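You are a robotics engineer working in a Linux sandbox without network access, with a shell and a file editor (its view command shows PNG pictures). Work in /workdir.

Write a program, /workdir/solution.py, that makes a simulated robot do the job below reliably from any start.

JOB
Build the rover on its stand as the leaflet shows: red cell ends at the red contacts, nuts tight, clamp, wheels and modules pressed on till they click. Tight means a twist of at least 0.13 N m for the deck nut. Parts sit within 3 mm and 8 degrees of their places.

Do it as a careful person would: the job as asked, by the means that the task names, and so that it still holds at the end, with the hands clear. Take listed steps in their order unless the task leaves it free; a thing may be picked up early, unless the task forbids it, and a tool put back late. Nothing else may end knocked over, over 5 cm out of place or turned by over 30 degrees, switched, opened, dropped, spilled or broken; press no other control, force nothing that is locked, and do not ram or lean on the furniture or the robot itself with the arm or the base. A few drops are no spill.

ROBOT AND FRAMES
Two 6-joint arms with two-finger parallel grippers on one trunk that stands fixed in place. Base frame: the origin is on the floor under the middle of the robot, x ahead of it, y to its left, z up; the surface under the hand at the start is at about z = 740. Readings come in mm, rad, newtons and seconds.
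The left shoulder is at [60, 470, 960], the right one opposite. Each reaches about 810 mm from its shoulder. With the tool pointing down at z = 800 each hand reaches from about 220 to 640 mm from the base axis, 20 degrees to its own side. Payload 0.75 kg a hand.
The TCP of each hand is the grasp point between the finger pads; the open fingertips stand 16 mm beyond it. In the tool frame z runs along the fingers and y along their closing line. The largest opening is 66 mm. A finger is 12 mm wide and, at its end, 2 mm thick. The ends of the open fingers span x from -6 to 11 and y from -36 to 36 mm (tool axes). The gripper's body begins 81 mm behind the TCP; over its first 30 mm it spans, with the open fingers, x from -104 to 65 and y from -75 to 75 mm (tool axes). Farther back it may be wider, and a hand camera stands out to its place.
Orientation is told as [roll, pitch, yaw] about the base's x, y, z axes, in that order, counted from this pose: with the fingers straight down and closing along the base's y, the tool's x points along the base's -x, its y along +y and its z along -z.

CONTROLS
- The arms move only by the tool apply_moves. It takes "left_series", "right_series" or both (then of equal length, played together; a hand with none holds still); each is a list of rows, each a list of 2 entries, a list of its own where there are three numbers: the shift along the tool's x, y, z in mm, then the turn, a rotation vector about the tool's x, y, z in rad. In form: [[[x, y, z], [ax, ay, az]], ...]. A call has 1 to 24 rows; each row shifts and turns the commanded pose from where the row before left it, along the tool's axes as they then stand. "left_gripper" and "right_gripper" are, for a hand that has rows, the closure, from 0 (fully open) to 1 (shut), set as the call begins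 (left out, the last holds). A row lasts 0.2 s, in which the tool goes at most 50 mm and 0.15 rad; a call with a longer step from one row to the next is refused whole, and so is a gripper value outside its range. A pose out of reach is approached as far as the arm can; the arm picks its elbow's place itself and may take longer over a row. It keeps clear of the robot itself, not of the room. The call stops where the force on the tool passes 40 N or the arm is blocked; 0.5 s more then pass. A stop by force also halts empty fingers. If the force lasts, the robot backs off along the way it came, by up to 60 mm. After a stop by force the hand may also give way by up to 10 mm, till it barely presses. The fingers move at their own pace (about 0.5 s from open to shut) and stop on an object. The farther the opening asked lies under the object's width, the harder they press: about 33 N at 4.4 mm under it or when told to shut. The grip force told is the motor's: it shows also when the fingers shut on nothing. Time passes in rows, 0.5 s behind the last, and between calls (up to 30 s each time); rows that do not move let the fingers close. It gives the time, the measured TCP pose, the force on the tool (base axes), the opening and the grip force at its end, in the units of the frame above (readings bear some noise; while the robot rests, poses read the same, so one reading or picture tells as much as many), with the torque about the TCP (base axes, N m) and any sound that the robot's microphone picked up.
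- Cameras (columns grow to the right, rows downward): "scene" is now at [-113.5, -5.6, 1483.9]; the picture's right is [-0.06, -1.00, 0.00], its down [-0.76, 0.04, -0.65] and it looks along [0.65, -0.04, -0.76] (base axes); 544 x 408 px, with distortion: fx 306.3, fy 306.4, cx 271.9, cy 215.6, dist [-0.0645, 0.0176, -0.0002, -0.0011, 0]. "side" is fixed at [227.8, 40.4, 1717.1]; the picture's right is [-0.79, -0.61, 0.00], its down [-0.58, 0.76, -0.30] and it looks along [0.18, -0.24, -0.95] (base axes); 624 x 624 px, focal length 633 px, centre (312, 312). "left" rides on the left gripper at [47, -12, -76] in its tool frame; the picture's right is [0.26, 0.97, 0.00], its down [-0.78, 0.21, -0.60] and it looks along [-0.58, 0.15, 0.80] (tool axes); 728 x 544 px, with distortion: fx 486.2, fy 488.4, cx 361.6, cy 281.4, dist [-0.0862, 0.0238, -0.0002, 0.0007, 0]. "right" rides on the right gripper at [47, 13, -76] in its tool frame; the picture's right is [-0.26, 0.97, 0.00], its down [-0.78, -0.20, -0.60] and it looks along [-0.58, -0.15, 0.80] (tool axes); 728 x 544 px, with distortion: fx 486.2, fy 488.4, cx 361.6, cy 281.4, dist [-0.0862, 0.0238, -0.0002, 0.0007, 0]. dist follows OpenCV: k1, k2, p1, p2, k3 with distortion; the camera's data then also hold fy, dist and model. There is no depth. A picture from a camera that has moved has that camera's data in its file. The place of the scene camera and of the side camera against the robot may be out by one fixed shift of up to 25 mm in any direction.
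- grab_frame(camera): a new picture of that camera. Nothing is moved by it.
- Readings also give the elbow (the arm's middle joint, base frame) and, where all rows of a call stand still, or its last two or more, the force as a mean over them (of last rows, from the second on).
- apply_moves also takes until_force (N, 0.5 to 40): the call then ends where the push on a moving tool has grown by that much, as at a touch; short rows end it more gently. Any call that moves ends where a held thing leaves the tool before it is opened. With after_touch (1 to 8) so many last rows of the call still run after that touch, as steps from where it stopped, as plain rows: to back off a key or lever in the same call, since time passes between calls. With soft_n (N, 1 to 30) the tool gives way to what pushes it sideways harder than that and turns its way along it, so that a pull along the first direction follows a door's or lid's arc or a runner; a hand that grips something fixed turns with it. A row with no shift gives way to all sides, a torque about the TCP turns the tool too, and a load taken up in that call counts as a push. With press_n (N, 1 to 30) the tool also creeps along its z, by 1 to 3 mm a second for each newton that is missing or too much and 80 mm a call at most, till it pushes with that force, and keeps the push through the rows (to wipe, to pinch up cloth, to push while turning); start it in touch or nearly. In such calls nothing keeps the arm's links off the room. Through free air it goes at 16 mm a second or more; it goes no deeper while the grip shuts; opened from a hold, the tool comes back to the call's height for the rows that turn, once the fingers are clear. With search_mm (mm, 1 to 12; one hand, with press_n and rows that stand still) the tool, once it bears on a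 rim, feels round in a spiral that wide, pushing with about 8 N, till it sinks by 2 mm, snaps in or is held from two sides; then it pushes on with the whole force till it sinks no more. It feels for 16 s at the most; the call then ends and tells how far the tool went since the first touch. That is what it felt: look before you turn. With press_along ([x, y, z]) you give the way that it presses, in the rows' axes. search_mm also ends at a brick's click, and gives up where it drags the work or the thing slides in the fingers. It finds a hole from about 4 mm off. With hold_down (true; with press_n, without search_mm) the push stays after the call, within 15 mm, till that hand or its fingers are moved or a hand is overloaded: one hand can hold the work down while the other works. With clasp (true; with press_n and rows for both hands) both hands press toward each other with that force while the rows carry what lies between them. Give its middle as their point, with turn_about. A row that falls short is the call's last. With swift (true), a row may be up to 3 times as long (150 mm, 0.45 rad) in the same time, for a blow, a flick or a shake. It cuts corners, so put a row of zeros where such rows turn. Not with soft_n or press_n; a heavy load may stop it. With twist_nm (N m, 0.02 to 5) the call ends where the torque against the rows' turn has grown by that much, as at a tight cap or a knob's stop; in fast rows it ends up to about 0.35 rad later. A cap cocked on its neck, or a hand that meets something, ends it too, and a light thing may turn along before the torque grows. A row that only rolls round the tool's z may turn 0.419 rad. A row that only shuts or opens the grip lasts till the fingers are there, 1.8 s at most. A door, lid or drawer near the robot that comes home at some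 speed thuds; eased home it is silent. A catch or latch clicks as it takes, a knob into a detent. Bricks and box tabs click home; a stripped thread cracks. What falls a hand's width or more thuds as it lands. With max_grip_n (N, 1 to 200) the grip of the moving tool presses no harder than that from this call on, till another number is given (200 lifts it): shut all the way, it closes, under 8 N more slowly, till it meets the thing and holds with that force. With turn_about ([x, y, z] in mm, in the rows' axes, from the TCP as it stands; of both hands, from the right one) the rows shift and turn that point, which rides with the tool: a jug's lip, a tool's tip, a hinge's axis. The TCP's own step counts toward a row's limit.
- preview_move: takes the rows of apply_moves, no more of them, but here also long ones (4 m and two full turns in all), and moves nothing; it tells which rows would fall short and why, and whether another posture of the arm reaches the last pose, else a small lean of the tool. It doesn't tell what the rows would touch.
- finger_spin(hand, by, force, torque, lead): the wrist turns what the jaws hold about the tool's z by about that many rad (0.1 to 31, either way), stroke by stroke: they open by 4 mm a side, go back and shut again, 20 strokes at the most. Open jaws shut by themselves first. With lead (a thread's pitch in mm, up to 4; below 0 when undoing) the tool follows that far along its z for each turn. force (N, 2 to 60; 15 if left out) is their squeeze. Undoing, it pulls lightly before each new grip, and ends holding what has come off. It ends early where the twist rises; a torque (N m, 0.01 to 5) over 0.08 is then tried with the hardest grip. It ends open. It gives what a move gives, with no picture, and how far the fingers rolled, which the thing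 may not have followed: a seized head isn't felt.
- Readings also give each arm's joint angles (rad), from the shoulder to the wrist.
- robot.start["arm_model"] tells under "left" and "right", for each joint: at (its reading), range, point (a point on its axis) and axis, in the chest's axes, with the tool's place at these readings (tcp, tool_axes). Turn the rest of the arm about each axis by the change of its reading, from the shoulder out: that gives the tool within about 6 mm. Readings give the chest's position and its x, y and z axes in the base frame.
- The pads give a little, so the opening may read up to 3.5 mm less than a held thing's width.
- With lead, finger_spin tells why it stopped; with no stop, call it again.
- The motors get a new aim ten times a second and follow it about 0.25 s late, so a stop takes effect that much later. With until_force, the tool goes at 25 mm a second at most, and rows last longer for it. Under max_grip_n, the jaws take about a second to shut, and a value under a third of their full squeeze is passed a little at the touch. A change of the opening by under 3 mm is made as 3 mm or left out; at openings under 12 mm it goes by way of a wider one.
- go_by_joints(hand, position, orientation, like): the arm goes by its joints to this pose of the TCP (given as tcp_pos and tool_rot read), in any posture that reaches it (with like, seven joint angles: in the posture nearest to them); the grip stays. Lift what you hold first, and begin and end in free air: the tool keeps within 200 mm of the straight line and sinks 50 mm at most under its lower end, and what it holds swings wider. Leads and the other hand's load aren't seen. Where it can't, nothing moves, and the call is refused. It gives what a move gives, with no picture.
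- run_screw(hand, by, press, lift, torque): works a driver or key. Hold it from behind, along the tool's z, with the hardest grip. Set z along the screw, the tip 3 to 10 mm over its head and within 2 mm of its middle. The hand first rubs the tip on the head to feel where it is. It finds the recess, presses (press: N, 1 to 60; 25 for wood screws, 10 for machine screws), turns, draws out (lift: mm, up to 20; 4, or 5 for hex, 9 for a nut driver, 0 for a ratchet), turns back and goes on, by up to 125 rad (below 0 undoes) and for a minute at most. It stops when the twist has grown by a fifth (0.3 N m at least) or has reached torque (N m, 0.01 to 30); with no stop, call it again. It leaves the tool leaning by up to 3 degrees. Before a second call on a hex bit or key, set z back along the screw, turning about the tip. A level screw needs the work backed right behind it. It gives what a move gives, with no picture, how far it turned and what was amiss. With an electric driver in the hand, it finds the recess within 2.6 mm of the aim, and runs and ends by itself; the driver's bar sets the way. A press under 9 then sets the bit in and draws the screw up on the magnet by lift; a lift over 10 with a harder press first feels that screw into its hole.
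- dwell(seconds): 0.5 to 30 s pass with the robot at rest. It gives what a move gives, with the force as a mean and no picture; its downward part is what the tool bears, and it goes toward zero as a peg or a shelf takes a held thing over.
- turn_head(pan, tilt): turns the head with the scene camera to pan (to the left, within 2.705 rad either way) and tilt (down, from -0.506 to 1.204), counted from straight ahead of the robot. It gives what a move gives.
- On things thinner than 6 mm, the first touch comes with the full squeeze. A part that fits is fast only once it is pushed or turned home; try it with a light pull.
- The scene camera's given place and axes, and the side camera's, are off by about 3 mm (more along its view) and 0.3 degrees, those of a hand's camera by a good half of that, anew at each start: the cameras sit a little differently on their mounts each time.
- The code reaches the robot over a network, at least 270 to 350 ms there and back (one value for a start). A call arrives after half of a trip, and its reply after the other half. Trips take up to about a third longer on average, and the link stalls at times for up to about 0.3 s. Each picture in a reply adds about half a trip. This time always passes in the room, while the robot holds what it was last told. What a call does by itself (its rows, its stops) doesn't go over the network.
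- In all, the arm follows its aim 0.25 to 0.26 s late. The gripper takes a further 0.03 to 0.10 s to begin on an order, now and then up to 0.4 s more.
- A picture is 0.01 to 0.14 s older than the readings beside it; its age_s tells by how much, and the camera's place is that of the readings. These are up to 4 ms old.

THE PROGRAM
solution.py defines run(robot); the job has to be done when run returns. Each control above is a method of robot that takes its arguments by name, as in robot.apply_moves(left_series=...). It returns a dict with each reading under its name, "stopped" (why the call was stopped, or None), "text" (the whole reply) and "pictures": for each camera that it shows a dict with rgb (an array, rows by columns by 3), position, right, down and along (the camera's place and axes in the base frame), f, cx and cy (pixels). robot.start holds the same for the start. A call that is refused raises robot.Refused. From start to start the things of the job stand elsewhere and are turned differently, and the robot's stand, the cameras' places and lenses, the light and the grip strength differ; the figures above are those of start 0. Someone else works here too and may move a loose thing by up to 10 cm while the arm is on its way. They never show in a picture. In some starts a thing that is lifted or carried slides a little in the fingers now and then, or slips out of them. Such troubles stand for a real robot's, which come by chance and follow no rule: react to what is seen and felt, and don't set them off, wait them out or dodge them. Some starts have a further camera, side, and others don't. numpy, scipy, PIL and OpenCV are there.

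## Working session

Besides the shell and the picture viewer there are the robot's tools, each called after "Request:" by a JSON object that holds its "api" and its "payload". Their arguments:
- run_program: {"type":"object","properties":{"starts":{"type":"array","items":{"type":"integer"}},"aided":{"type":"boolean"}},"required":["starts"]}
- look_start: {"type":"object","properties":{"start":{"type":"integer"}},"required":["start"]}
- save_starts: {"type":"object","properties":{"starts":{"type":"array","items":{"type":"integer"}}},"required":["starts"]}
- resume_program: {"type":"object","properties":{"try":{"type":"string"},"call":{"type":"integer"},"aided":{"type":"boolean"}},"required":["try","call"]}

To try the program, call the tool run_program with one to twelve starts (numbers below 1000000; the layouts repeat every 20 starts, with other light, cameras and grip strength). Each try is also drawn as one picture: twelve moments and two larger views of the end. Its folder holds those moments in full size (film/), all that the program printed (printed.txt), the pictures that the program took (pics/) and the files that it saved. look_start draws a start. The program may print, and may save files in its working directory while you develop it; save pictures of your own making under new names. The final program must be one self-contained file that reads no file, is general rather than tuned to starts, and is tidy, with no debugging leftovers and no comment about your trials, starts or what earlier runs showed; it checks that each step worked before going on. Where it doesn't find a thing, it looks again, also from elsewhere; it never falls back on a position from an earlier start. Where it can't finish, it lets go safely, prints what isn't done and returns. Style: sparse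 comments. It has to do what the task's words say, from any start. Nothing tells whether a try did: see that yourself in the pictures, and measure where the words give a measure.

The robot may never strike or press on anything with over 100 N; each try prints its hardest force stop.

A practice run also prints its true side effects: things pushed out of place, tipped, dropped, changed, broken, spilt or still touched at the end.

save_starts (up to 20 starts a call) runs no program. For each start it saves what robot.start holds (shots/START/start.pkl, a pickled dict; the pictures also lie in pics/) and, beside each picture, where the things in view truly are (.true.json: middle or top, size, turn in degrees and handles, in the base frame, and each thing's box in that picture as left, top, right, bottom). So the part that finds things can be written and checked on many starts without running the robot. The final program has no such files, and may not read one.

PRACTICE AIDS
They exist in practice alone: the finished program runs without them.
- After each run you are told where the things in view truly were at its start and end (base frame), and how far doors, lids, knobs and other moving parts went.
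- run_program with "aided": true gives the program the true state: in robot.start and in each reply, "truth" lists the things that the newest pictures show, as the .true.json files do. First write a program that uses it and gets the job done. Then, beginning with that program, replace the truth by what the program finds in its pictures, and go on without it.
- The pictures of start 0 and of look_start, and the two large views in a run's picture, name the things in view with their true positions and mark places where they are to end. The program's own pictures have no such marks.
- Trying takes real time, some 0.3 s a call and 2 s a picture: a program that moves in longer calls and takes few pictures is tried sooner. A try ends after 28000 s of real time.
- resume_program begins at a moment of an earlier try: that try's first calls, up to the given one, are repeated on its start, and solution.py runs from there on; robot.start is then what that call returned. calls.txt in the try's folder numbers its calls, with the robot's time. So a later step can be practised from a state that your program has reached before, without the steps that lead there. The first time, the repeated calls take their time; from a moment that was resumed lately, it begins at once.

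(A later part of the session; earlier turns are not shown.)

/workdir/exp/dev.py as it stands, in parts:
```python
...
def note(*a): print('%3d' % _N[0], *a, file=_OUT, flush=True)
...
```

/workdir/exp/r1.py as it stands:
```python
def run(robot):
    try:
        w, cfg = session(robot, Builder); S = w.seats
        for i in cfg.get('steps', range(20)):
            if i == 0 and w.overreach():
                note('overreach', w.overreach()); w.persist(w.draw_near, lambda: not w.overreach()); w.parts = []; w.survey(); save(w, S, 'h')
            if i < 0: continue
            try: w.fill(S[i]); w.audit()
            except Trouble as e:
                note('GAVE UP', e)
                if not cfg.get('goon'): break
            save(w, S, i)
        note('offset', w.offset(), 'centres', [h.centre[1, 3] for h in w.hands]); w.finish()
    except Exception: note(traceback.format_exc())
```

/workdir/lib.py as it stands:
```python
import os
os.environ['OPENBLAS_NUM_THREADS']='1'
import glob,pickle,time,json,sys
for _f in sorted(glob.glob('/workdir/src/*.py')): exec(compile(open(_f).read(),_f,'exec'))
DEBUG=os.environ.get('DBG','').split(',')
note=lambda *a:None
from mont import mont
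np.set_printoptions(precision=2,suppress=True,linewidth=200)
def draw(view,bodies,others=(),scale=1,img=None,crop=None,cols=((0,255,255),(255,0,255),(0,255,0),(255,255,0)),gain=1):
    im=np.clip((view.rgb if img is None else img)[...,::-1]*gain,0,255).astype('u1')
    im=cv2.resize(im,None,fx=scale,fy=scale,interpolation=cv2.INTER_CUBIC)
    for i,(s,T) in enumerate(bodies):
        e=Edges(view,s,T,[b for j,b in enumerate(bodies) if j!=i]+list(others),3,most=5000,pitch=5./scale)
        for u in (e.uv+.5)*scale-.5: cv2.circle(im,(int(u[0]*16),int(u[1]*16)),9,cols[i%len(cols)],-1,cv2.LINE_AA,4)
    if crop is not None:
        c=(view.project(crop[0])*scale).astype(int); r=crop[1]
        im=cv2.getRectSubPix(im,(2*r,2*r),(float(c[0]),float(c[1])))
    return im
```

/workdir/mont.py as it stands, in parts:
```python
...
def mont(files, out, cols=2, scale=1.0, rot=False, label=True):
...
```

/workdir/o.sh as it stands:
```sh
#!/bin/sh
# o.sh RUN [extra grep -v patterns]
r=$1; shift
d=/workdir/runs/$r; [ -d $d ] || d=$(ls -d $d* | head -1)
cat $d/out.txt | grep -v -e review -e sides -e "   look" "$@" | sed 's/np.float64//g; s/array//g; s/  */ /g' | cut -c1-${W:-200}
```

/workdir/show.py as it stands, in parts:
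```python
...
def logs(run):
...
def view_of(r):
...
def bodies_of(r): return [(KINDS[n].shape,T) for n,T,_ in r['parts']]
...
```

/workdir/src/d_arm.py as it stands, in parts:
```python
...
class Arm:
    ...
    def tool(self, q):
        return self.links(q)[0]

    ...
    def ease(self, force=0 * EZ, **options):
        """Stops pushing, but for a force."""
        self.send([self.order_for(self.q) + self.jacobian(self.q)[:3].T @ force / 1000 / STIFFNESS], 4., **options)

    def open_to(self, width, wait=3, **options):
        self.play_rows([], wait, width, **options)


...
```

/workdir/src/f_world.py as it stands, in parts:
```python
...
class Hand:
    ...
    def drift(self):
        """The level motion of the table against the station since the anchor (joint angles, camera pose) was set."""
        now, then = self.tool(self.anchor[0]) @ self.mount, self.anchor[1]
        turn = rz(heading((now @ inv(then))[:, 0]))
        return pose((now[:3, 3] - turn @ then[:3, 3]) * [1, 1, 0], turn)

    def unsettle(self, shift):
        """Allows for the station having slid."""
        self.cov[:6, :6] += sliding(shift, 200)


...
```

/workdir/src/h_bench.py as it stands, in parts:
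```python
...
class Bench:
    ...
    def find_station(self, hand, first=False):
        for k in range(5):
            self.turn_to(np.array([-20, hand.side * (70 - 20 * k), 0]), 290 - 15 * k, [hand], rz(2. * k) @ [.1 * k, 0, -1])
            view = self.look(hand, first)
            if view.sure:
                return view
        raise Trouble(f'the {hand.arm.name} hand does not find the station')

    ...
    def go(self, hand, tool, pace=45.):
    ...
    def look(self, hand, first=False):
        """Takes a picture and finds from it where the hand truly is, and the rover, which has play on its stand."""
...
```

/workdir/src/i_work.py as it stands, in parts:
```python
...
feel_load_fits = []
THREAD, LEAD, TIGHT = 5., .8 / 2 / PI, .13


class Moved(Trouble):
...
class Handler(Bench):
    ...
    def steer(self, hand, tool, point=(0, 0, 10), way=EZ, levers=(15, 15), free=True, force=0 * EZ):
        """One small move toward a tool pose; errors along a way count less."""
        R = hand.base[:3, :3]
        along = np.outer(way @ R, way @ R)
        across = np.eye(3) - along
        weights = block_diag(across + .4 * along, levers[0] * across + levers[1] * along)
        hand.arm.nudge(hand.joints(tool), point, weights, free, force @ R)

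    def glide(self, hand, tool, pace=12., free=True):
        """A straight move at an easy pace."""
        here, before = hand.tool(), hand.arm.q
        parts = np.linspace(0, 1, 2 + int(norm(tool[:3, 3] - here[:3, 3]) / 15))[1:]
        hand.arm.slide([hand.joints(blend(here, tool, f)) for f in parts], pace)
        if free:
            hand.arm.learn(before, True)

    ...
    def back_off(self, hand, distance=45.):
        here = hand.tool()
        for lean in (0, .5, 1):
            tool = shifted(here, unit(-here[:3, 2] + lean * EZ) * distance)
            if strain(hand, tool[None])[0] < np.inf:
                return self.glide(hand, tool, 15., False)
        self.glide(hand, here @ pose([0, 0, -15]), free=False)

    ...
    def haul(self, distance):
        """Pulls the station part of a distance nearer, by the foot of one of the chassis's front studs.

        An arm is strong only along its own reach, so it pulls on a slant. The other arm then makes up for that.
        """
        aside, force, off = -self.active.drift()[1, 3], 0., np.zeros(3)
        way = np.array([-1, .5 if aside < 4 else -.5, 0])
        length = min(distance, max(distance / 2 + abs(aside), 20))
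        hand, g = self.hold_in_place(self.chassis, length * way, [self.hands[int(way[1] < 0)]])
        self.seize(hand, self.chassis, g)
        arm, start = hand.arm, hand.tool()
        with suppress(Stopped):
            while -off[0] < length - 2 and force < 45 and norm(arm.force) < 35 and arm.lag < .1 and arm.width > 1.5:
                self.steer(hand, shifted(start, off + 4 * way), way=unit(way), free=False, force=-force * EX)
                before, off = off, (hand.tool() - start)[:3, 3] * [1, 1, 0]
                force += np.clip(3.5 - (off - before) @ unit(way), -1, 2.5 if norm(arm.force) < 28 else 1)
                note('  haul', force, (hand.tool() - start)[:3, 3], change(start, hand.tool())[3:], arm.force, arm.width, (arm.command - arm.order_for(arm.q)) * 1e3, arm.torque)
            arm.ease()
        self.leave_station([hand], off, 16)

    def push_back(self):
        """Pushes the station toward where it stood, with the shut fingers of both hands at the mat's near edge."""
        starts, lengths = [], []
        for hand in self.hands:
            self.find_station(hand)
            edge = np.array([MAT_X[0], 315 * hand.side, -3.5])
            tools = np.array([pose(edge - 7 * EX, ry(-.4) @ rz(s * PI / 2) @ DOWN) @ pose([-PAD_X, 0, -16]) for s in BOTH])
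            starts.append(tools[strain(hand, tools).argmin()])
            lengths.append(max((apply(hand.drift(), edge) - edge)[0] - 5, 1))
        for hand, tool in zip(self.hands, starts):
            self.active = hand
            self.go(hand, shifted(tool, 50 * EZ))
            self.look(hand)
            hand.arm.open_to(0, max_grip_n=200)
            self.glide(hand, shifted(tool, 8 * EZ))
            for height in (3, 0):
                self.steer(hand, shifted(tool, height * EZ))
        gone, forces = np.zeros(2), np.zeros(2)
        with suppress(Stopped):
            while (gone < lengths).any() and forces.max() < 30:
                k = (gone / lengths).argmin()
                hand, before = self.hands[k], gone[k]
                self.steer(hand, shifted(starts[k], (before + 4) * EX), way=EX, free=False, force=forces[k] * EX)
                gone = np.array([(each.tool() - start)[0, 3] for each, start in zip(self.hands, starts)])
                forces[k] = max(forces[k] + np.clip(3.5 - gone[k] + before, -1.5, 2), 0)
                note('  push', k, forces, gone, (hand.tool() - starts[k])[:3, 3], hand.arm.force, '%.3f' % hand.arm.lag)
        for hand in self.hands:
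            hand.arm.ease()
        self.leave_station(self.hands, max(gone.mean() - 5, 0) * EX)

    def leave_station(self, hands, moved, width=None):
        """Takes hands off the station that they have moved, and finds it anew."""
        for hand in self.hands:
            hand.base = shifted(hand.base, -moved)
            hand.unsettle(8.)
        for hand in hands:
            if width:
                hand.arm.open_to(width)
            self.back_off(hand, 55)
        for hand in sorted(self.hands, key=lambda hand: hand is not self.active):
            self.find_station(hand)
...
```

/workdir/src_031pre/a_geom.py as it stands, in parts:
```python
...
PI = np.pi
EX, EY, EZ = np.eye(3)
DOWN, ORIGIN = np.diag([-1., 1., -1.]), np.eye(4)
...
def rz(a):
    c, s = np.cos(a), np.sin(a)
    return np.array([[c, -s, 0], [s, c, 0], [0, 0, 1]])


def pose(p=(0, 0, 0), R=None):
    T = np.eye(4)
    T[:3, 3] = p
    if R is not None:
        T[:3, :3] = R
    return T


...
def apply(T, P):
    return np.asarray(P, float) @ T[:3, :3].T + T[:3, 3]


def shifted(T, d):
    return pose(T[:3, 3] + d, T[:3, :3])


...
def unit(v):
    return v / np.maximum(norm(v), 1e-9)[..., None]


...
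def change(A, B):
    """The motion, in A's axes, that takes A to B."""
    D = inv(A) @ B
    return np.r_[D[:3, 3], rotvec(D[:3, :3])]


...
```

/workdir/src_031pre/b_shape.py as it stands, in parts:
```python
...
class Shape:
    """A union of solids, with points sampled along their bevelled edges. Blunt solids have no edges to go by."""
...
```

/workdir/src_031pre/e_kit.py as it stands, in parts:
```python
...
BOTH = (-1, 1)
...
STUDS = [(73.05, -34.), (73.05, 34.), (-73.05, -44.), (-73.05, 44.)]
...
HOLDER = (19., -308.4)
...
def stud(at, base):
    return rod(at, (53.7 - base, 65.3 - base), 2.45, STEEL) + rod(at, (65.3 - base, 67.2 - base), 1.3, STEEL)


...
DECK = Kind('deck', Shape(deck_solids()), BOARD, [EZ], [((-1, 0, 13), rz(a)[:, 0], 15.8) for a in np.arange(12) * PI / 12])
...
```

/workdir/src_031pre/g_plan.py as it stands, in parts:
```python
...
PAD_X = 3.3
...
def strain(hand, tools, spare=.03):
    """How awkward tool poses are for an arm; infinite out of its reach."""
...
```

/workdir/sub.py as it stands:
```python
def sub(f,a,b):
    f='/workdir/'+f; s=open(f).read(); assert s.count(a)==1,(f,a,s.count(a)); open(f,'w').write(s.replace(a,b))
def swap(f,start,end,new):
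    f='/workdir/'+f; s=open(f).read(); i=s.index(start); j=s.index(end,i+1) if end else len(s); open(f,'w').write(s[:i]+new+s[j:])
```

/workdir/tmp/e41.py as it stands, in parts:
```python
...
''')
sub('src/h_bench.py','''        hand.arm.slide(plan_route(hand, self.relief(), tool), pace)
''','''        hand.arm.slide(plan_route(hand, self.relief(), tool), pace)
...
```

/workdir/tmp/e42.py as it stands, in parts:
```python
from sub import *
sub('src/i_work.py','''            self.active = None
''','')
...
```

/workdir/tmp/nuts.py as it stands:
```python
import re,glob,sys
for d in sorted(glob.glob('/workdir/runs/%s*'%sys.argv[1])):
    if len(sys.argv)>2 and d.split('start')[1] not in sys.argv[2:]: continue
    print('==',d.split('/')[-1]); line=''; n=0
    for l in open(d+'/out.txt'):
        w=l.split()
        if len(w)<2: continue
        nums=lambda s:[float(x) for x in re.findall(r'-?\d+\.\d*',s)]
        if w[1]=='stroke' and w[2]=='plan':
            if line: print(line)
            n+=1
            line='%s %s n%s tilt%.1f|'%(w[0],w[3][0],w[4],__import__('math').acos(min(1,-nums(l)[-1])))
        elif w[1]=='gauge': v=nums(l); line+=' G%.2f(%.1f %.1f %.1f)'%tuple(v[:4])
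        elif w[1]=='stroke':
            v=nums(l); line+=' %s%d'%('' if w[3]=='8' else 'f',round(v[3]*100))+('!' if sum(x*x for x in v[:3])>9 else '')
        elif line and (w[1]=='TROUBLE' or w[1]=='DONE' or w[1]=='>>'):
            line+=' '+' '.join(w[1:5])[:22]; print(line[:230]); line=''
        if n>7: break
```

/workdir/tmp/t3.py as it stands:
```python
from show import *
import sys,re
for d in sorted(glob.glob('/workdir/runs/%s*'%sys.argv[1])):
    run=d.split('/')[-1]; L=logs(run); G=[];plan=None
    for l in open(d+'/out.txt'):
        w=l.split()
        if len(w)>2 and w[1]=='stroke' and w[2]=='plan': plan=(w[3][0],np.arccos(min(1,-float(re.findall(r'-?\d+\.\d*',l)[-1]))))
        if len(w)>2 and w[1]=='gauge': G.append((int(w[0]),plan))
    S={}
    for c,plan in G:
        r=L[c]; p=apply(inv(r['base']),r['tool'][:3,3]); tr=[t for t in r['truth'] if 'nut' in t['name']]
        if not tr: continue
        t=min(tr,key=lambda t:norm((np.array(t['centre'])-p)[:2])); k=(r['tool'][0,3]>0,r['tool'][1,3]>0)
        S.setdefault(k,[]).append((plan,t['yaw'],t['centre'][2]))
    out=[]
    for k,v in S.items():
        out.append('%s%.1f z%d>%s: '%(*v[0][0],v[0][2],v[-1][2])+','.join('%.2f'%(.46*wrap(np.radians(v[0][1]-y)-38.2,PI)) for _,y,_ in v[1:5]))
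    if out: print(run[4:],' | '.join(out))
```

```bash
cd /workdir && cat runs/032_start118/out.txt | cut -c1-200
```

```text
201 offset 100.75975640568065 centres [np.float64(0.0), np.float64(0.0)]
203     look 563 0.74 854 0.46 [-0.25 -0.02 -0.   -0.    0.    7.31]
206     look 537 0.81 880 0.55 [-0.26 -0.13 -0.   -0.    0.    7.81]
208     look 900 0.60 246 0.56 [-0.2  -0.01 -0.   -0.    0.    8.13]
214     look 412 0.75 0 0.00 [-0.2  -0.01 -0.   -0.    0.    8.13]
220   push 0 [1.69 0.  ] [1.81 0.35] [ 1.81  1.9  -1.04] [-0.7  0.4  1.6] 0.010
221   push 1 [1.69 1.03] [1.96 2.82] [ 2.82 -1.52 -0.09] [-1.6 -1.4  1.8] 0.013
222   push 0 [1.29 1.03] [5.86 2.98] [ 5.86  1.91 -0.15] [-2.5  0.8  1.2] 0.024
223   push 1 [1.29 2.91] [6.03 4.59] [ 4.59 -0.44 -0.45] [-4.9 -0.9  2.6] 0.027
224   push 1 [1.29 4.91] [5.97 4.8 ] [ 4.8  -0.46 -0.43] [-9.2 -2.7  5. ] 0.029
225   push 1 [1.29 6.91] [6.15 5.05] [ 5.05 -0.17 -0.65] [-17.5  -5.2   9.3] 0.027
226   push 1 [1.29 8.91] [6.23 4.95] [ 4.95 -0.22 -0.68] [-15.   -4.6   6.9] 0.036
227   push 1 [ 1.29 10.91] [6.26 5.91] [ 5.91  0.16 -0.68] [-14.1  -2.9   5.5] 0.026
228   push 1 [ 1.29 12.91] [6.33 6.07] [ 6.07  0.34 -0.68] [-16.4  -4.4   2.9] 0.028
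229   push 1 [ 1.29 14.91] [6.33 6.35] [ 6.35  0.41 -0.78] [-19.2  -5.2   2.9] 0.045
230   push 0 [ 3.29 14.91] [6.6  6.82] [ 6.6   0.94 -0.85] [-6.6  3.2  4.5] 0.025
231   push 0 [ 5.29 14.91] [7.33 7.91] [ 7.33 -0.22 -1.38] [-13.6   5.1   7.3] 0.020
232   push 0 [ 7.29 14.91] [7.25 8.09] [ 7.25 -0.57 -1.54] [-7.1  1.7 -3.4] 0.019
233   push 0 [ 8.79 14.91] [9.25 9.57] [ 9.25 -1.13 -0.43] [-14.2   3.4   1.6] 0.016
234   push 0 [10.79 14.91] [9.85 9.93] [ 9.85 -1.18 -0.29] [-18.7   5.6   8. ] 0.022
235   push 0 [12.79 14.91] [10.18 10.27] [10.18 -1.4  -0.39] [-15.2   5.5   4.1] 0.026
236   push 0 [14.79 14.91] [10.87 10.99] [10.87 -1.87 -0.06] [-20.6   6.4   8. ] 0.030
237   push 0 [16.79 14.91] [11.25 11.28] [11.25 -1.9   0.06] [-17.4   4.2   5.1] 0.032
238   push 0 [17.28 14.91] [14.25 12.56] [14.25 -2.79  1.31] [-11.5   1.8  -1.2] 0.023
239   push 1 [17.28 14.5 ] [16.04 16.48] [16.48  6.08  2.08] [-15.   -2.    1.7] 0.029
240   push 0 [17.16 14.5 ] [19.67 18.88] [19.67 -5.66  2.65] [-15.5   1.8   2.1] 0.032
241   push 1 [17.16 16.5 ] [20.41 20.23] [20.23  5.87  3.08] [-24.4  -5.2  15.3] 0.038
242   >> apply_moves stopped in row 2 (right hand): the force on the tool passed its limit at 40 N (the readings are from after the stop); the commanded pose is now the measured one []
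250     look 722 0.82 881 0.54 [-0.25 -0.1  -0.   -0.    0.    7.86]
258     look 584 0.76 900 0.49 [-0.3   0.02 -0.   -0.    0.    7.59]
258 hauled [83.6 16.4  0.   0.   0.  -0. ] [83.01 16.44  0.    0.    0.   -0.  ]
260     look 591 0.75 900 0.49 [-0.31  0.07 -0.   -0.    0.    7.49]
264     look 566 0.81 786 0.51 [-0.31 -0.06 -0.   -0.    0.    7.88]
266     look 900 0.59 217 0.60 [-0.29 -0.04 -0.   -0.    0.    7.91]
273     look 314 0.75 0 0.00 [-0.29 -0.04 -0.   -0.    0.    7.91]
279   push 0 [0.58 0.  ] [ 2.92 -4.19] [ 2.92 -0.39 -0.51] [-2.9  0.9  1.6] 0.008
280   push 1 [0.58 2.  ] [ 3.34 -3.39] [-3.39 -0.36  0.64] [-0.8 -1.1  1.9] 0.013
281   push 1 [0.58 3.13] [ 3.5  -1.02] [-1.02 -0.7   1.17] [-1.6 -1.3  1.6] 0.014
282   push 1 [0.58 3.46] [3.67 2.15] [2.15 0.29 2.05] [-1.7 -2.   0.4] 0.033
283   push 1 [0.58 4.52] [3.83 4.59] [4.59 0.42 1.2 ] [-4.6 -1.1  1.5] 0.044
284   push 0 [1.73 4.52] [6.19 4.61] [ 6.19 -0.79 -0.2 ] [-4.   1.4  2. ] 0.009
285   push 1 [1.73 6.52] [6.39 4.82] [4.82 0.61 0.72] [-8.8 -3.2  5.2] 0.042
286   push 1 [1.73 8.52] [6.39 4.98] [4.98 0.65 0.68] [-10.9  -3.5   3.4] 0.026
287   push 1 [ 1.73 10.52] [6.5  4.94] [4.94 0.69 0.51] [-12.   -4.4   4.7] 0.027
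288   push 1 [ 1.73 12.52] [6.63 5.14] [5.14 0.76 0.39] [-15.5  -4.3   4.7] 0.030
289   push 1 [ 1.73 14.52] [6.73 5.78] [5.78 1.2  0.49] [-26.6  -8.1  16.1] 0.035
290   push 1 [ 1.73 16.52] [7.08 7.28] [7.28 1.45 0.82] [-18.5  -4.8   5.8] 0.039
291   push 0 [ 3.73 16.52] [7.   7.38] [ 7.   -0.99 -1.14] [-8.3  3.8  4.9] 0.022
292   push 0 [ 5.73 16.52] [7.84 8.26] [ 7.84 -1.62 -0.98] [-15.2   4.2   8. ] 0.015
293   push 0 [ 7.73 16.52] [7.87 8.46] [ 7.87 -1.77 -1.04] [-12.6   2.9   4.7] 0.028
294   push 0 [ 9.73 16.52] [8.73 9.47] [ 8.73 -2.39 -0.62] [-19.8   4.9  11.1] 0.035
295   push 0 [11.73 16.52] [ 9.41 10.31] [ 9.41 -2.92 -0.6 ] [-16.5   4.5   8.5] 0.025
296   push 0 [13.73 16.52] [ 9.39 10.32] [ 9.39 -3.02 -0.72] [-15.8   4.2   3.2] 0.026
297   push 0 [15.73 16.52] [10.14 10.82] [10.14 -3.09 -0.43] [-16.7   4.6   4.7] 0.029
298   push 0 [17.14 16.52] [12.23 11.49] [12.23 -3.63  0.17] [-19.3   5.8   7.5] 0.029
299   push 1 [17.14 15.02] [14.18 21.83] [21.83  4.7   5.98] [-0.4  0.9 -0.2] 0.037
300   push 0 [16.54 15.02] [18.28 27.94] [18.28 -7.31  2.43] [-15.    2.    2.8] 0.032
301   push 0 [18.54 15.02] [18.56 28.09] [18.56 -7.55  1.48] [-20.3   2.6   5.6] 0.037
302   push 0 [20.54 15.02] [18.65 28.3 ] [18.65 -7.65  1.34] [-19.2   1.2   3.8] 0.039
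303   push 0 [19.75 15.02] [22.94 28.51] [22.94 -8.05  2.53] [-14.1   1.4   1.4] 0.035
304   push 0 [18.25 15.02] [43.49 28.67] [43.49 -3.29  8.6 ] [-1.4  1.4  2. ] 0.011
305   push 1 [18.25 13.52] [43.94 43.53] [43.53  0.61  9.23] [-2.3 -2.3  1. ] 0.060
306   push 0 [16.75 13.52] [63.8  43.94] [63.8  -3.86  9.51] [-2.5  1.   1.7] 0.017
307   push 1 [16.75 12.02] [64.02 57.03] [57.03  0.59  8.22] [-1.6 -0.9  1.4] 0.040
308   push 1 [16.75 10.52] [64.44 68.98] [68.98  0.49  7.  ] [-2.8 -1.5  1.2] 0.064
309   push 0 [15.25 10.52] [82.98 69.5 ] [82.98 -3.57  9.46] [-2.7  0.4  1.1] 0.010
310   push 1 [15.25 12.52] [83.36 68.67] [68.67  1.87  5.73] [-1.6  0.8  0.8] 0.053
311   push 1 [15.25 14.52] [83.81 68.53] [68.53  2.38  5.75] [-2.3 -2.7  2.2] 0.016
312   push 1 [15.25 16.41] [84.07 70.13] [70.13  3.24  5.75] [-0.3 -0.5  1.1] 0.033
314   push 1 [15.25 14.91] [85.33 86.45] [86.45  0.07 10.19] [-2.5 -1.6  0.4] 0.027
322     look 703 0.08 882 0.08 [-0.29 -0.04 -0.   -0.    0.    7.91]
325     look 615 0.08 792 0.06 [-0.29 -0.04 -0.   -0.    0.    7.91]
328     look 557 0.10 756 0.06 [-0.29 -0.04 -0.   -0.    0.    7.91]
331     look 647 0.07 900 0.07 [-0.29 -0.04 -0.   -0.    0.    7.91]
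334     look 643 0.05 900 0.08 [-0.29 -0.04 -0.   -0.    0.    7.91]
334 TROUBLE the right hand does not find the station
```

```bash
cd /workdir && cat > tmp/e43.py <<'E'
from sub import *
swap('src/i_work.py','    def push_back(self):',None,'''    def push_back(self):
        """Slides the station toward where it stood; each hand takes one of the mat's emptied rests."""
        goals, widths = [], []
        for hand in self.hands:
            self.find_station(hand)
        for hand, (x, y, width) in zip(self.hands, RESTS):
            tools = np.array([pose([x, y, 1.8], rz(s * PI / 2) @ DOWN) @ pose([-PAD_X, 0, -16]) for s in BOTH])
            tool, self.active = tools[strain(hand, tools).argmin()], hand
            self.go(hand, shifted(tool, 50 * EZ))
            self.look(hand)
            hand.arm.open_to(width + 18, 1)
            self.glide(hand, shifted(tool, 14 * EZ))
            for height in (7, 2.5, 0):
                self.steer(hand, shifted(tool, height * EZ))
            hand.arm.open_to(0, 4, max_grip_n=200)
            goals.append(apply(hand.drift(), hand.tool()[:3, 3]))
            widths.append(hand.arm.width)

        def lacks():
            return np.array([goal - hand.tool()[:3, 3] for hand, goal in zip(self.hands, goals)]) * [1, 1, 0]
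        first, last, forces = lacks(), lacks(), np.full(2, 5.)
        with suppress(Stopped):
            while lacks()[:, 0].max() > 12 and forces.max() < 36:
                if any(abs(hand.arm.width - width) > 2.5 for hand, width in zip(self.hands, widths)):
                    break
                k = lacks()[:, 0].argmax()
                hand, lack = self.hands[k], lacks()[k]
                forces[k] += np.clip(1.5 - .5 * (last[k, 0] - lack[0]), -1, 1.5)
                last[k] = lack
                hand.arm.ease((forces[k] * unit(lack + 10 * EX) + 3 * EZ) @ hand.base[:3, :3])
                note('  push', k, forces, lacks()[:, :2].ravel(), '%.1f' % hand.tool()[2, 3], hand.arm.force, '%.3f %.1f' % (hand.arm.lag, hand.arm.width))
        for hand in self.hands:
            hand.arm.ease()
        self.leave_station(self.hands, (first - lacks()).mean(0))

    def leave_station(self, hands, moved):
        """Takes hands off the station that they have moved, and finds it anew."""
        for hand in self.hands:
            hand.base = shifted(hand.base, -moved)
            hand.unsettle(8.)
        for hand in hands:
            hand.arm.open_to(hand.arm.width + 12)
            self.back_off(hand, 55)
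        for hand in sorted(self.hands, key=lambda hand: hand is not self.active):
            self.find_station(hand)
        self.finder.table = hand.drift()
        note('hauled', *[change(ORIGIN, h.drift()) for h in self.hands])
''')
sub('src/i_work.py','self.leave_station([hand], off, 16)','self.leave_station([hand], off)')
sub('src/i_work.py','THREAD, LEAD, TIGHT = 5., .8 / 2 / PI, .13\n','THREAD, LEAD, TIGHT = 5., .8 / 2 / PI, .13\nRESTS = (-28.5, 275., 8.), (*HOLDER, 16.)\n')
sub('src/h_bench.py','''            view = self.look(hand, first)
            if view.sure:''','''            if k == 2:
                hand.unsettle(20.)
            view = self.look(hand, first or k > 1)
            if view.sure:''')
E
PYTHONPATH=. python3 tmp/e43.py && python3 build.py exp/dev.py exp/r1.py; grep -H "== saved" runs/030_start110/out.txt runs/030_start118/out.txt | tail -32 | cut -c1-80; ls runs/030_start118/*.pkl
```

```text
runs/030_start110/out.txt: 68 == saved s call 68 real 207 cpu 35
runs/030_start110/out.txt:211 == saved h call 211 real 360 cpu 61
runs/030_start110/out.txt:254 == saved 0 call 254 real 402 cpu 65
runs/030_start110/out.txt:289 == saved 1 call 289 real 429 cpu 69
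runs/030_start110/out.txt:323 == saved 2 call 323 real 462 cpu 72
runs/030_start110/out.txt:364 == saved 3 call 364 real 503 cpu 76
runs/030_start110/out.txt:404 == saved 4 call 404 real 537 cpu 81
runs/030_start110/out.txt:435 == saved 5 call 435 real 560 cpu 83
runs/030_start110/out.txt:470 == saved 6 call 470 real 585 cpu 85
runs/030_start110/out.txt:502 == saved 7 call 502 real 614 cpu 88
runs/030_start110/out.txt:563 == saved 8 call 563 real 661 cpu 93
runs/030_start118/out.txt: 40 == saved s call 40 real 128 cpu 23
runs/030_start118/out.txt:201 == saved h call 201 real 324 cpu 53
runs/030_start118/out.txt:236 == saved 0 call 236 real 357 cpu 57
runs/030_start118/out.txt:287 == saved 1 call 287 real 400 cpu 61
runs/030_start118/out.txt:334 == saved 2 call 334 real 454 cpu 66
runs/030_start118/out.txt:376 == saved 3 call 376 real 491 cpu 70
runs/030_start118/out.txt:413 == saved 4 call 413 real 528 cpu 74
runs/030_start118/out.txt:448 == saved 5 call 448 real 556 cpu 77
runs/030_start118/out.txt:483 == saved 6 call 483 real 581 cpu 79
runs/030_start118/out.txt:521 == saved 7 call 521 real 614 cpu 82
runs/030_start118/out.txt:579 == saved 8 call 579 real 664 cpu 88
runs/030_start118/state_0.pkl
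runs/030_start118/state_1.pkl
runs/030_start118/state_2.pkl
runs/030_start118/state_3.pkl
runs/030_start118/state_4.pkl
runs/030_start118/state_5.pkl
runs/030_start118/state_6.pkl
runs/030_start118/state_7.pkl
runs/030_start118/state_8.pkl
runs/030_start118/state_h.pkl
runs/030_start118/state_s.pkl
```

```bash
cd /workdir && grep -H "== saved 11" runs/030_start1{03,06,14}/out.txt; echo '{"resume":["030_start106","11"],"steps":[12,13,14,15,16]}' > exp/cfg.json
```

```text
runs/030_start103/out.txt:518 == saved 11 call 518 real 590 cpu 77
runs/030_start106/out.txt:557 == saved 11 call 557 real 617 cpu 75
runs/030_start114/out.txt:621 == saved 11 call 621 real 665 cpu 76
```

Request:
{"api": "resume_program", "payload": {"try": "030_start106", "call": 557, "aided": true}}

```text
start 106: the program ran to its end; ended at 2585 s after 639 calls; force stops 0; side effects: none; picture: runs/033_start106/film.png
truly, at the start (base frame, mm): gear motor middle [496.0, 59.0, 759.0], turned 167.0 degrees; rover cell middle [576.0, 60.0, 757.0], turned 11.0 degrees; gear motor middle [496.0, -239.0, 759.0], turned 13.0 degrees; rover cell middle [616.0, 60.0, 757.0], turned -169.0 degrees; deck spacer middle [593.0, -367.0, 765.0], turned -63.0 degrees; deck spacer middle [494.0, -358.0, 765.0], turned -5.0 degrees; deck spacer middle [520.0, -305.0, 765.0], turned -90.0 degrees; deck spacer middle [465.0, -504.0, 757.0], turned -91.0 degrees; rover deck middle [533.0, 185.0, 772.0], turned -90.0 degrees; rover wheel middle [422.0, 52.0, 774.0], turned 76.0 degrees; rover wheel middle [422.0, -232.0, 774.0], turned 105.0 degrees; motor clamp middle [531.0, -178.0, 753.0], turned -10.0 degrees; deck nut middle [462.0, -300.0, 754.0], turned -90.0 degrees; deck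 nut middle [462.0, -350.0, 754.0], turned -90.0 degrees; deck nut middle [391.0, -294.0, 754.0], turned -173.0 degrees; deck nut middle [401.0, -362.0, 754.0], turned -2.0 degrees
truly, at the end (base frame, mm): gear motor middle [541.0, -40.0, 783.0], turned 90.0 degrees; rover cell middle [491.0, -90.0, 781.0], turned 179.0 degrees; gear motor middle [539.0, -139.0, 783.0], turned 89.0 degrees; rover cell middle [455.0, -89.0, 781.0], turned -1.0 degrees; deck spacer middle [586.0, -56.0, 789.0], turned -104.0 degrees; deck spacer middle [439.0, -132.0, 789.0], turned -79.0 degrees; deck spacer middle [585.0, -124.0, 789.0], turned 17.0 degrees; deck spacer middle [440.0, -45.0, 789.0], turned -67.0 degrees; rover deck middle [511.0, -90.0, 818.0], turned -91.0 degrees; rover wheel middle [557.0, -24.0, 783.0], turned 177.0 degrees; rover wheel middle [555.0, -155.0, 783.0], turned 128.0 degrees; motor clamp middle [556.0, -90.0, 799.0], turned 90.0 degrees; deck nut middle [585.0, -124.0, 815.0], turned 27.0 degrees; deck nut middle [438.0, -133.0, 815.0], turned 81.0 degrees; deck nut middle [585.0, -56.0, 815.0], turned -8.0 degrees; deck nut middle [439.0, -45.0, 815.0], turned -125.0 degrees
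Once more: the nut was not where it should be.
```

```bash
cd /workdir && W=150 ./o.sh 033 -e stroke -e "  to " | head -120; python3 tmp/nuts.py 033; ./py tmp/t3.py 033
```

```text
560 mark 12 0.22 [ 0.62 -0.39 0. ]
560 plan nut right True ((0.3859320795679143), 0) 0.0 [-0.39 0.17 -0.9 ] [ 0.48 0.13 -0.87] [ 73.54 -34.31 73.1 ] [7.86 0. 9.01]
569 at grasp [-0.15 0.42 -0.11 0. -0.01 0. ] [-3.4 -0.9 0.6]
570 width 20.7 21.8
574 mark 0 0.00 [0. 0. 0.]
574 load 65 0.41 0.39 [ 0.57 -0.63 0.34 0.05 0.07 0.03] [ 0.35 -0.63 0.84 0.65 25.06 0.36]
577 mark 0 0.00 [0. 0. 0.]
577 load 64 0.53 0.54 [ 0.57 -0.3 0.33 -0.01 -0.9 -0.01] [ 0.51 -0.34 0.52 -0.12 -20.4 -0.07]
583 mark 0 0.00 [0. 0. 0.]
583 load 56 0.44 0.46 [-1.26 -0.02 -0.63 -0.05 -0.09 -0.03] [-1.32 -0.03 -0.6 -0.02 -1.52 -0.01]
583 seated False ((1.4053677367610078), ([-2.19, 0.24, 0. ])) [-0.6 0.2 -3.3]
587 inspect (92, (0.53), ([ 1.41, -0.95, -0.09, 2.5 , -2.63, -0. ])) (93, (0.6), ([ 1.64, -0.95, 0.45, 11.82, -46.24, 0.05]))
594 gauge 218 0.51 [-1.93 0.46 1.01]
680 gauge 218 0.50 [1.59 1.02 1.24]
680 DONE nut
680 == saved 12 call 680 real 707 cpu 7
682 mark 16 0.24 [0.25 0.66 0. ]
682 plan nut right True ((0.7576333911747367), 0) 0.0 [-0.6 0.04 -0.8 ] [ 0.32 0.56 -0.77] [73.69 31.99 73.1 ] [8.96 0. 7.54]
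691 at grasp [-0.83 -0.13 -0.33 0.01 0. 0. ] [ 4.5 1.9 -2.4]
692 width 20.5 21.8
695 mark 0 0.00 [0. 0. 0.]
695 load 67 0.55 0.56 [-0.06 -0.12 0.14 0.35 5.64 0.29] [-0.54 -0.18 0.92 0.72 51.92 0.62]
698 mark 0 0.00 [0. 0. 0.]
698 load 69 0.56 0.59 [-0.07 -0.12 0.08 0.26 5.35 0.21] [-0.24 -0.15 0.34 0.87 41.02 0.73]
706 mark 0 0.00 [0. 0. 0.]
706 load 69 0.55 0.60 [-0.29 -0.18 0.04 0.06 -2.55 0.05] [-0.45 -0.2 0.33 0.38 -9.99 0.32]
706 seated False ((1.411180247982415), ([-0.45, 2.11, 0. ])) [-3.7 -2.1 -2. ]
710 inspect (107, (0.54), ([-1.74, -1.08, 0.3 , 1.77, -4.99, 0. ])) (108, (0.63), ([ -1.55, -1.05, 0.88, 15.07, -43.01, 0.21]))
716 gauge 218 0.49 [-0.21 1.38 1.07]
849 gauge 217 0.50 [-0.34 0.24 1.23]
849 DONE nut
849 == saved 13 call 849 real 1040 cpu 12
851 mark 12 0.16 [-0.08 0.44 -0. ]
851 plan nut right True ((0.39830177114411536), 0) 0.0 [ 0.09 0.15 -0.98] [ 0.04 0.17 -0.98] [-73.51 -44.54 73.1 ] [ 4.99 0. 11.28]
860 at grasp [-0.24 0.54 -0.46 -0.01 0. -0. ] [-1.7 -0.7 1.6]
861 width 0.0 21.8
866 TROUBLE the nut was not where it should be
868 mark 12 0.20 [-0.46 0.27 0. ]
868 plan nut right True ((0.3986770052750407), 0) 0.0 [-0.09 -0.15 -0.98] [ 0.04 0.17 -0.98] [-73.51 -44.46 73.1 ] [ 4.99 0. 11.28]
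877 at grasp [ 0.13 -0.25 -0.22 0. -0. -0. ] [-4.5 -1.6 1.5]
878 width 20.7 21.8
881 mark 19 0.14 [ 0.07 0.23 -0. ]
881 load 83 0.44 0.53 [-0.7 0.03 -0.58 -0.27 3.85 -0.05] [-1.01 -0.05 -0.48 -0.15 54.6 -0.03]
884 mark 0 0.00 [0. 0. 0.]
884 load 83 0.50 0.57 [-0.78 -0.01 -0.52 -0.26 5.26 -0.05] [-1.04 -0.07 -0.35 -0.2 43.5 -0.04]
895 mark 0 0.00 [0. 0. 0.]
895 load 76 0.52 0.59 [-0.47 -0.1 -0.26 -0.15 8.19 -0.03] [-0.46 -0.01 -0.44 0.04 56.14 0. ]
895 seated False ((0.5220091685364707), ([-0.6 , 1.96, 0. ])) [-0.7 -1.1 -2.5]
899 inspect (93, (0.59), ([-1.68, -1.05, -0.11, 3.2 , 2.96, 0. ])) (94, (0.69), ([-1.85, -1.01, 0.13, 25.32, 43.84, -0.04]))
904 gauge 215 0.46 [-0.44 2.27 1.03]
1002 gauge 214 0.38 [ 0.2 -0.41 1.38]
1002 DONE nut
1002 == saved 14 call 1002 real 1334 cpu 20
1004 mark 12 0.19 [-0.71 0.29 0. ]
1004 plan nut right True ((0.3114030053681058), 0) 0.0 [-0.31 0.01 -0.95] [ 0. 0.34 -0.94] [-72.32 43.48 73.1 ] [ 6.52 0. 10.27]
1014 at grasp [ 0.57 -0.1 -0.36 -0. 0. 0. ] [1.1 0.3 1. ]
1015 width 20.9 21.8
1018 mark 8 0.11 [-0.03 0.25 0. ]
1018 load 70 0.47 0.55 [-0.19 0.08 0.22 -0.4 2.45 -0.15] [-0.64 -0.07 0.73 -1.5 74.41 -0.56]
1021 mark 0 0.00 [0. 0. 0.]
1021 load 70 0.45 0.56 [-0.37 -0.07 0.31 -0.3 2.83 -0.11] [-1.51 -0.25 2.19 -0.13 -1.5 -0.05]
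1027 mark 0 0.00 [0. 0. 0.]
1027 load 70 0.53 0.57 [ 0.4 -0.08 0.52 -0.17 2.79 -0.06] [ 0.19 -0.12 0.93 -0.22 20.95 -0.08]
1027 seated False ((0.8349917971078469), ([-0.09, 1.74, 0. ])) [-0.6 0.3 -2.8]
1031 inspect (81, (0.5), ([-1.86, -0.09, 0.1 , -1.3 , -0.84, 0. ])) (71, (0.65), ([-1.92, -0. , 0.78, 2.26, 10.2 , -0.02]))
1036 gauge 215 0.55 [-0.01 1.91 1.05]
1134 gauge 215 0.53 [ 0.01 -0.11 1.33]
1134 DONE nut
1134 == saved 15 call 1134 real 1646 cpu 25
1134 plan controller left False ((5.151308623229921), 1) 0.0 [-0.09 -0.35 -0.93] [-0. -0.17 -0.98] [-105. 88. 13.5] [0. 4.99 5.78]
1145 at grasp [-0.21 0.58 0.52 -0. -0. -0. ] [-1.7 0.7 1.6]
1146 width 27.3 28
1149 load 239 0.53 0.55 [ 0.5 0.54 0.38 1.04 -2.03 -1.21] [ 0.36 0.61 0.74 2.82 -10.45 -1.47]
1158 plan controller right True ((0.6497993628727584), 0) 0.0 [ 0.5 0. -0.87] [ 0.5 -0.01 -0.87] [42.73 -0.47 74.02] [-7.86 0. 6.01]
1170 at grasp [ 0.32 0.51 0.43 0. 0. -0. ] [-1.1 -3.7 1.3]
1171 width 50.8 52
1174 load 210 0.63 0.63 [-0.29 0.08 -0.44 0.89 1.02 -1.54] [-0.23 0.1 -0.58 0.69 2.28 -2.55]
1177 load 210 0.61 0.61 [-0.27 0.09 -0.51 0.6 0.51 -0.96] [-0.21 0.1 -0.63 0.42 0.44 -1.71]
1188 >> apply_moves None ['heard: snap']
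1189 seated True ((-0.47157522956930364), ([-0.72, 0.67, 0. ])) [1.6 1.5 3.7]
1193 inspect (360, (0.66), ([-0.03, -0.02, 0.28, 0.33, -2.58, 1.6 ])) (328, (0.7), ([-0.04, -0.02, 0.39, -1.36, -8.81, 1.33]))
1193 DONE controller
1193 == saved 16 call 1193 real 1716 cpu 33
1193 offset 0.5529781971949165 centres [(0.2711508715757524), (-0.6306542396722542)]
== 033_start106
587 r n19 tilt0.5| G0.51(-1.9 0.5 1.0) -9 -5 2 -2 -3 -3 0 8 -6 -2 5 3 -2 1 -6 -1 -2 -3 -8 f0 f5 f9 f16 f13 f19 f13 f17 G0.50(1.6 1.0 1.2) DONE nut
710 r n15 tilt0.7| G0.49(-0.2 1.4 1.1) -12 -8 -3 -7 -1! -7 2 -3 -7 0 -6 -6 -1 -2 -8 -4 -7 -14 -8 -5 -8 -5 -11 -6 f-5 f4 f1 f13 f13 f15 f16 f10 G0.50(-0.3 0.2 1.2) DONE nut
899 r n52 tilt0.0| G0.46(-0.4 2.3 1.0) 2 -3 3 1 0 5 6! f11 f23 f19! f19 f20! f21 f22! f22 G0.38(0.2 -0.4 1.4) DONE nut
1031 r n52 tilt0.0| G0.55(-0.0 1.9 1.1) 2 1 0 4 4 3 2 f15 f24 f25 f24 f22 f28 f30 f23! G0.53(0.0 -0.1 1.3) DONE nut
start106 r0.5 z820>815.0: 0.51 | r0.7 z820>815.0: 0.42 | r0.0 z820>815.0: 0.04 | r0.0 z820>815.0: 0.06
```

```bash
cd /workdir && grep -e "look" runs/033_start106/out.txt | head -24 | cut -c1-120; cat show.py | head -60; ./py show.py 033_start106 560 682 851 1004 -z 4 -r 90 -c 4 -a 73 -34 62
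```

```text
560     look 560 0.89 900 0.49 [ 0.51 -0.27 -0.   -0.    0.   -0.62]
562     look 900 0.79 0 0.00 [ 0.51 -0.27 -0.   -0.    0.   -0.62]
564     look 779 0.76 0 0.00 [ 0.51 -0.27 -0.   -0.    0.   -0.62]
574     look 763 0.80 418 0.57 [ 0.47 -0.26 -0.    0.    0.   -0.93]
577     look 512 0.89 283 0.59 [ 0.49 -0.28  0.   -0.    0.   -0.47]
583     look 499 0.88 266 0.61 [ 1.53 -0.7   0.    0.    0.   -1.37]
587     look 900 0.81 900 0.45 [ 1.57 -0.85  0.    0.    0.   -1.68]
591     look 345 0.81 68 0.78 [ 1.46 -0.69  0.    0.    0.   -1.39]
594     look 715 0.62 676 0.61 [ 1.59 -0.82  0.    0.    0.   -1.07]
678     look 706 0.63 665 0.61 [ 0.49 -1.19  0.   -0.   -0.   -8.73]
680     look 290 0.82 121 0.67 [ 0.21 -1.18  0.   -0.   -0.   -8.42]
682     look 689 0.77 597 0.45 [  0.28  -1.23   0.    -0.    -0.   -10.7 ]
684     look 884 0.86 0 0.00 [  0.28  -1.23   0.    -0.    -0.   -10.7 ]
686     look 560 0.88 0 0.00 [  0.28  -1.23   0.    -0.    -0.   -10.7 ]
695     look 696 0.74 434 0.46 [ 0.37 -1.34  0.   -0.   -0.   -9.43]
698     look 590 0.75 398 0.46 [ 0.4  -1.34  0.   -0.   -0.   -8.27]
706     look 551 0.76 353 0.43 [ 0.58 -1.68 -0.   -0.    0.   -0.55]
710     look 478 0.74 900 0.43 [ 0.62 -1.88  0.   -0.    0.    2.65]
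714     look 12 0.87 256 0.61 [ 0.76 -1.95 -0.   -0.    0.    0.37]
716     look 700 0.61 56 0.76 [ 0.58 -1.7   0.   -0.    0.    3.91]
847     look 727 0.62 56 0.82 [ 0.45 -1.55  0.   -0.    0.    1.7 ]
849     look 0 0.00 262 0.60 [ 0.37 -1.49 -0.    0.   -0.   -7.71]
851     look 540 0.81 599 0.45 [  0.02  -1.36  -0.     0.    -0.   -11.15]
853     look 794 0.82 0 0.00 [  0.02  -1.36  -0.     0.    -0.   -11.15]
"""show.py RUN call... [-z zoom] [-r radius] [-n (no overlay too)] [-a at kind]"""
from lib import *
import argparse
KINDS={k.name:k for k in KIT}
def logs(run):
    d=sorted(glob.glob('/workdir/runs/%s*'%run))[0]; out={}
    with open(d+'/views.log','rb') as f:
        while True:
            try: r=pickle.load(f)
            except EOFError: break
            out[r['call']]=r
    pics=sorted(p for p in glob.glob(d+'/pics/*.png') if not os.path.basename(p).startswith('000') and ('left' in p or 'right' in p))
    pics.sort(key=lambda p:int(os.path.basename(p).split('_')[0]))
    for r,p in zip(out.values(),pics[-len(out):] if len(pics)>len(out)+1 else pics): r['pic']=p
    return out
def view_of(r):
    j=json.load(open(r['pic'][:-4]+'.json')); j['rgb']=cv2.imread(r['pic'])[...,::-1]
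    v=View(j); v.T=r['T']; v.raw=j['rgb']
    for hull, side in itertools.product(FINGER_HULLS, BOTH):
        P = (np.array(hull) + [0, r['width'] / 2, 0]) * [1, side, 1]
        P = (P[:, None, None] + (P[:, None] - P[:, None, None]) * np.linspace(0, 1, 8)[:, None]).reshape(-1, 3)
        o = cv2.convexHull(np.clip(v.pixel(apply(inv(r['mount']), P)), -9000, 9000).astype(np.int32))
        cv2.fillConvexPoly(v.free, o, 0); cv2.polylines(v.free, [o], True, 0, 14)
    return v
def bodies_of(r): return [(KINDS[n].shape,T) for n,T,_ in r['parts']]
def state(run,tag):
    import lib
    g=lib.__dict__
    if '_U' not in g:
        keep=g['note']; exec(open('/workdir/exp/dev.py').read(),g); g['note']=lambda *a:print(*a) if g.get('LOUD') else None
    u=g['_U'](open(sorted(glob.glob('/workdir/runs/%s*'%run))[0]+'/state_%s.pkl'%tag,'rb')); u.robot=None
    g.setdefault('Worker',g['Builder']); w,S,n=u.load(); w.chassis.kind=BODY; w.finder.table=getattr(w,'_table',ORIGIN); w.seats=S
    return w,S,n
if __name__=='__main__':
    a=argparse.ArgumentParser(); a.add_argument('run'); a.add_argument('calls',type=int,nargs='+'); a.add_argument('-z',type=float,default=1); a.add_argument('-r',type=int,default=0)
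    a.add_argument('-n',action='store_true'); a.add_argument('-p',action='store_true'); a.add_argument('-c',type=int,default=2); a.add_argument('-g',type=float,default=1); a.add_argument('-a',type=float,nargs=3); a=a.parse_args()
    L=logs(a.run); ims=[]
    for c in a.calls:
        r=L[c]; v=view_of(r); B=[(MAT,ORIGIN),(CHASSIS,r.get('chassis',ORIGIN))]+([(KINDS[r['load'][0]].shape,r['load'][1])] if r['load'] else [])
        B+=[b for b in bodies_of(r) if norm(v.project(b[1][:3,3])-v.middle)<600 and apply(inv(v.T),b[1][:3,3])[2]>30]
        crop=(np.array(a.a) if a.a else apply(r['tool'],[3,0,12]),a.r) if a.r else None
        if a.n or a.p: ims.append(draw(v,[],scale=a.z,img=v.raw,crop=crop,gain=a.g))
        if not a.p: ims.append(draw(v,B,scale=a.z,img=v.raw,crop=crop,gain=a.g,cols=[(0,255,255),(0,255,255),(255,0,255) if r['load'] else (0,255,0)]+[(0,255,0)]*30))
    mont(ims,'/workdir/tmp/m.png',a.c,1)
```

```bash
cd /workdir && cat > tmp/mk.py <<'E'
from show import *
run=sys.argv[1]; L=logs(run); ims=[]
for c,i in zip(map(int,sys.argv[2::2]),map(int,sys.argv[3::2])):
    r=L[c]; v=view_of(r); T=r['chassis']@pose([*STUDS[i],0])
    B=[(Shape(stud((0,0),0)),T)]+[b for b in bodies_of(r) if b[0] is DECK.shape]
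    crop=(apply(T,[0,0,62]),70)
    ims+=[draw(v,[],scale=3,img=v.raw,crop=crop),draw(v,B,scale=3,img=v.raw,crop=crop,cols=[(255,0,255),(0,255,255)])]
    print(c,change(r['chassis'],B[1][1])*[1,1,1,1e3,1e3,1e3], change(ORIGIN,r['chassis'])*[1,1,1,1e3,1e3,1e3])
mont(ims,'/workdir/tmp/m.png',4,1)
E
./py tmp/mk.py 033_start106 560 0 682 1 851 2 1004 3
```

```text
560 [-0.96  1.17 60.52 -2.6   0.12 -3.47] [ 0.51 -0.27 -0.   -0.    0.   -0.62]
682 [-0.96  1.17 60.52 -2.6   0.12 -3.47] [  0.28  -1.23   0.    -0.    -0.   -10.7 ]
851 [-0.96  1.17 60.52 -2.6   0.12 -3.47] [  0.02  -1.36  -0.     0.    -0.   -11.15]
1004 [-0.96  1.17 60.52 -2.6   0.12 -3.47] [ 0.39 -1.08  0.    0.   -0.   -7.74]
```

View /workdir/tmp/m.png

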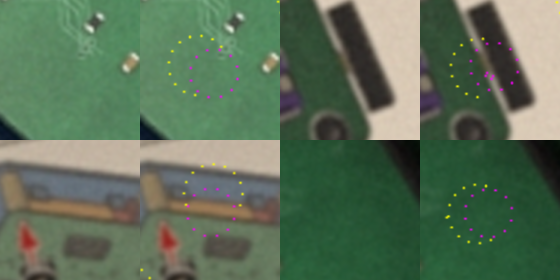

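```bash
cd /workdir && ls runs/033_start106/pics | grep png | tr '\n' ' ' | cut -c1-2500; echo; grep -c " look" runs/033_start106/out.txt; grep -c grab runs/033_start106/calls.txt; ./py - <<'E'
from show import *
L=logs('033_start106'); print(len(L)); print([(c,r['pic'][-13:]) for c,r in L.items()][:6])
E
```

```text
1069_right.png 1071_right.png 1073_right.png 1076_right.png 1078_right.png 1087_right.png 1090_right.png 1096_right.png 1100_right.png 1103_right.png 1105_right.png 1203_right.png 1206_right.png 1210_left.png 1212_left.png 1221_left.png 1230_left.png 1234_right.png 1236_right.png 1246_right.png 1249_right.png 1265_right.png 610_left.png 613_right.png 615_right.png 617_right.png 628_right.png 631_right.png 637_right.png 641_right.png 645_right.png 648_right.png 737_right.png 739_right.png 741_right.png 743_right.png 745_right.png 755_right.png 758_right.png 766_right.png 770_right.png 774_right.png 776_right.png 912_right.png 914_right.png 916_right.png 918_right.png 920_right.png 931_right.png 933_right.png 935_right.png 937_right.png 946_right.png 949_right.png 961_right.png 965_right.png 968_right.png 970_right.png 

57
160
57
[(560, '/610_left.png'), (562, '613_right.png'), (564, '615_right.png'), (574, '617_right.png'), (577, '628_right.png'), (583, '631_right.png')]
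```

```bash
cd /workdir && python3 - <<'E'
from sub import *
sub('show.py',"    for r,p in zip(out.values(),pics[-len(out):] if len(pics)>len(out)+1 else pics): r['pic']=p\n","""    skip=max(range(len(pics)-len(out)+1),key=lambda k:(sum(r['hand'] in os.path.basename(p) for r,p in zip(out.values(),pics[k:])),k))
    for r,p in zip(out.values(),pics[skip:]): r['pic']=p
""")
E
./py tmp/mk.py 033_start106 560 0 682 1 851 2 1004 3
```

```text
560 [-0.96  1.17 60.52 -2.6   0.12 -3.47] [ 0.51 -0.27 -0.   -0.    0.   -0.62]
682 [-0.96  1.17 60.52 -2.6   0.12 -3.47] [  0.28  -1.23   0.    -0.    -0.   -10.7 ]
851 [-0.96  1.17 60.52 -2.6   0.12 -3.47] [  0.02  -1.36  -0.     0.    -0.   -11.15]
1004 [-0.96  1.17 60.52 -2.6   0.12 -3.47] [ 0.39 -1.08  0.    0.   -0.   -7.74]
```

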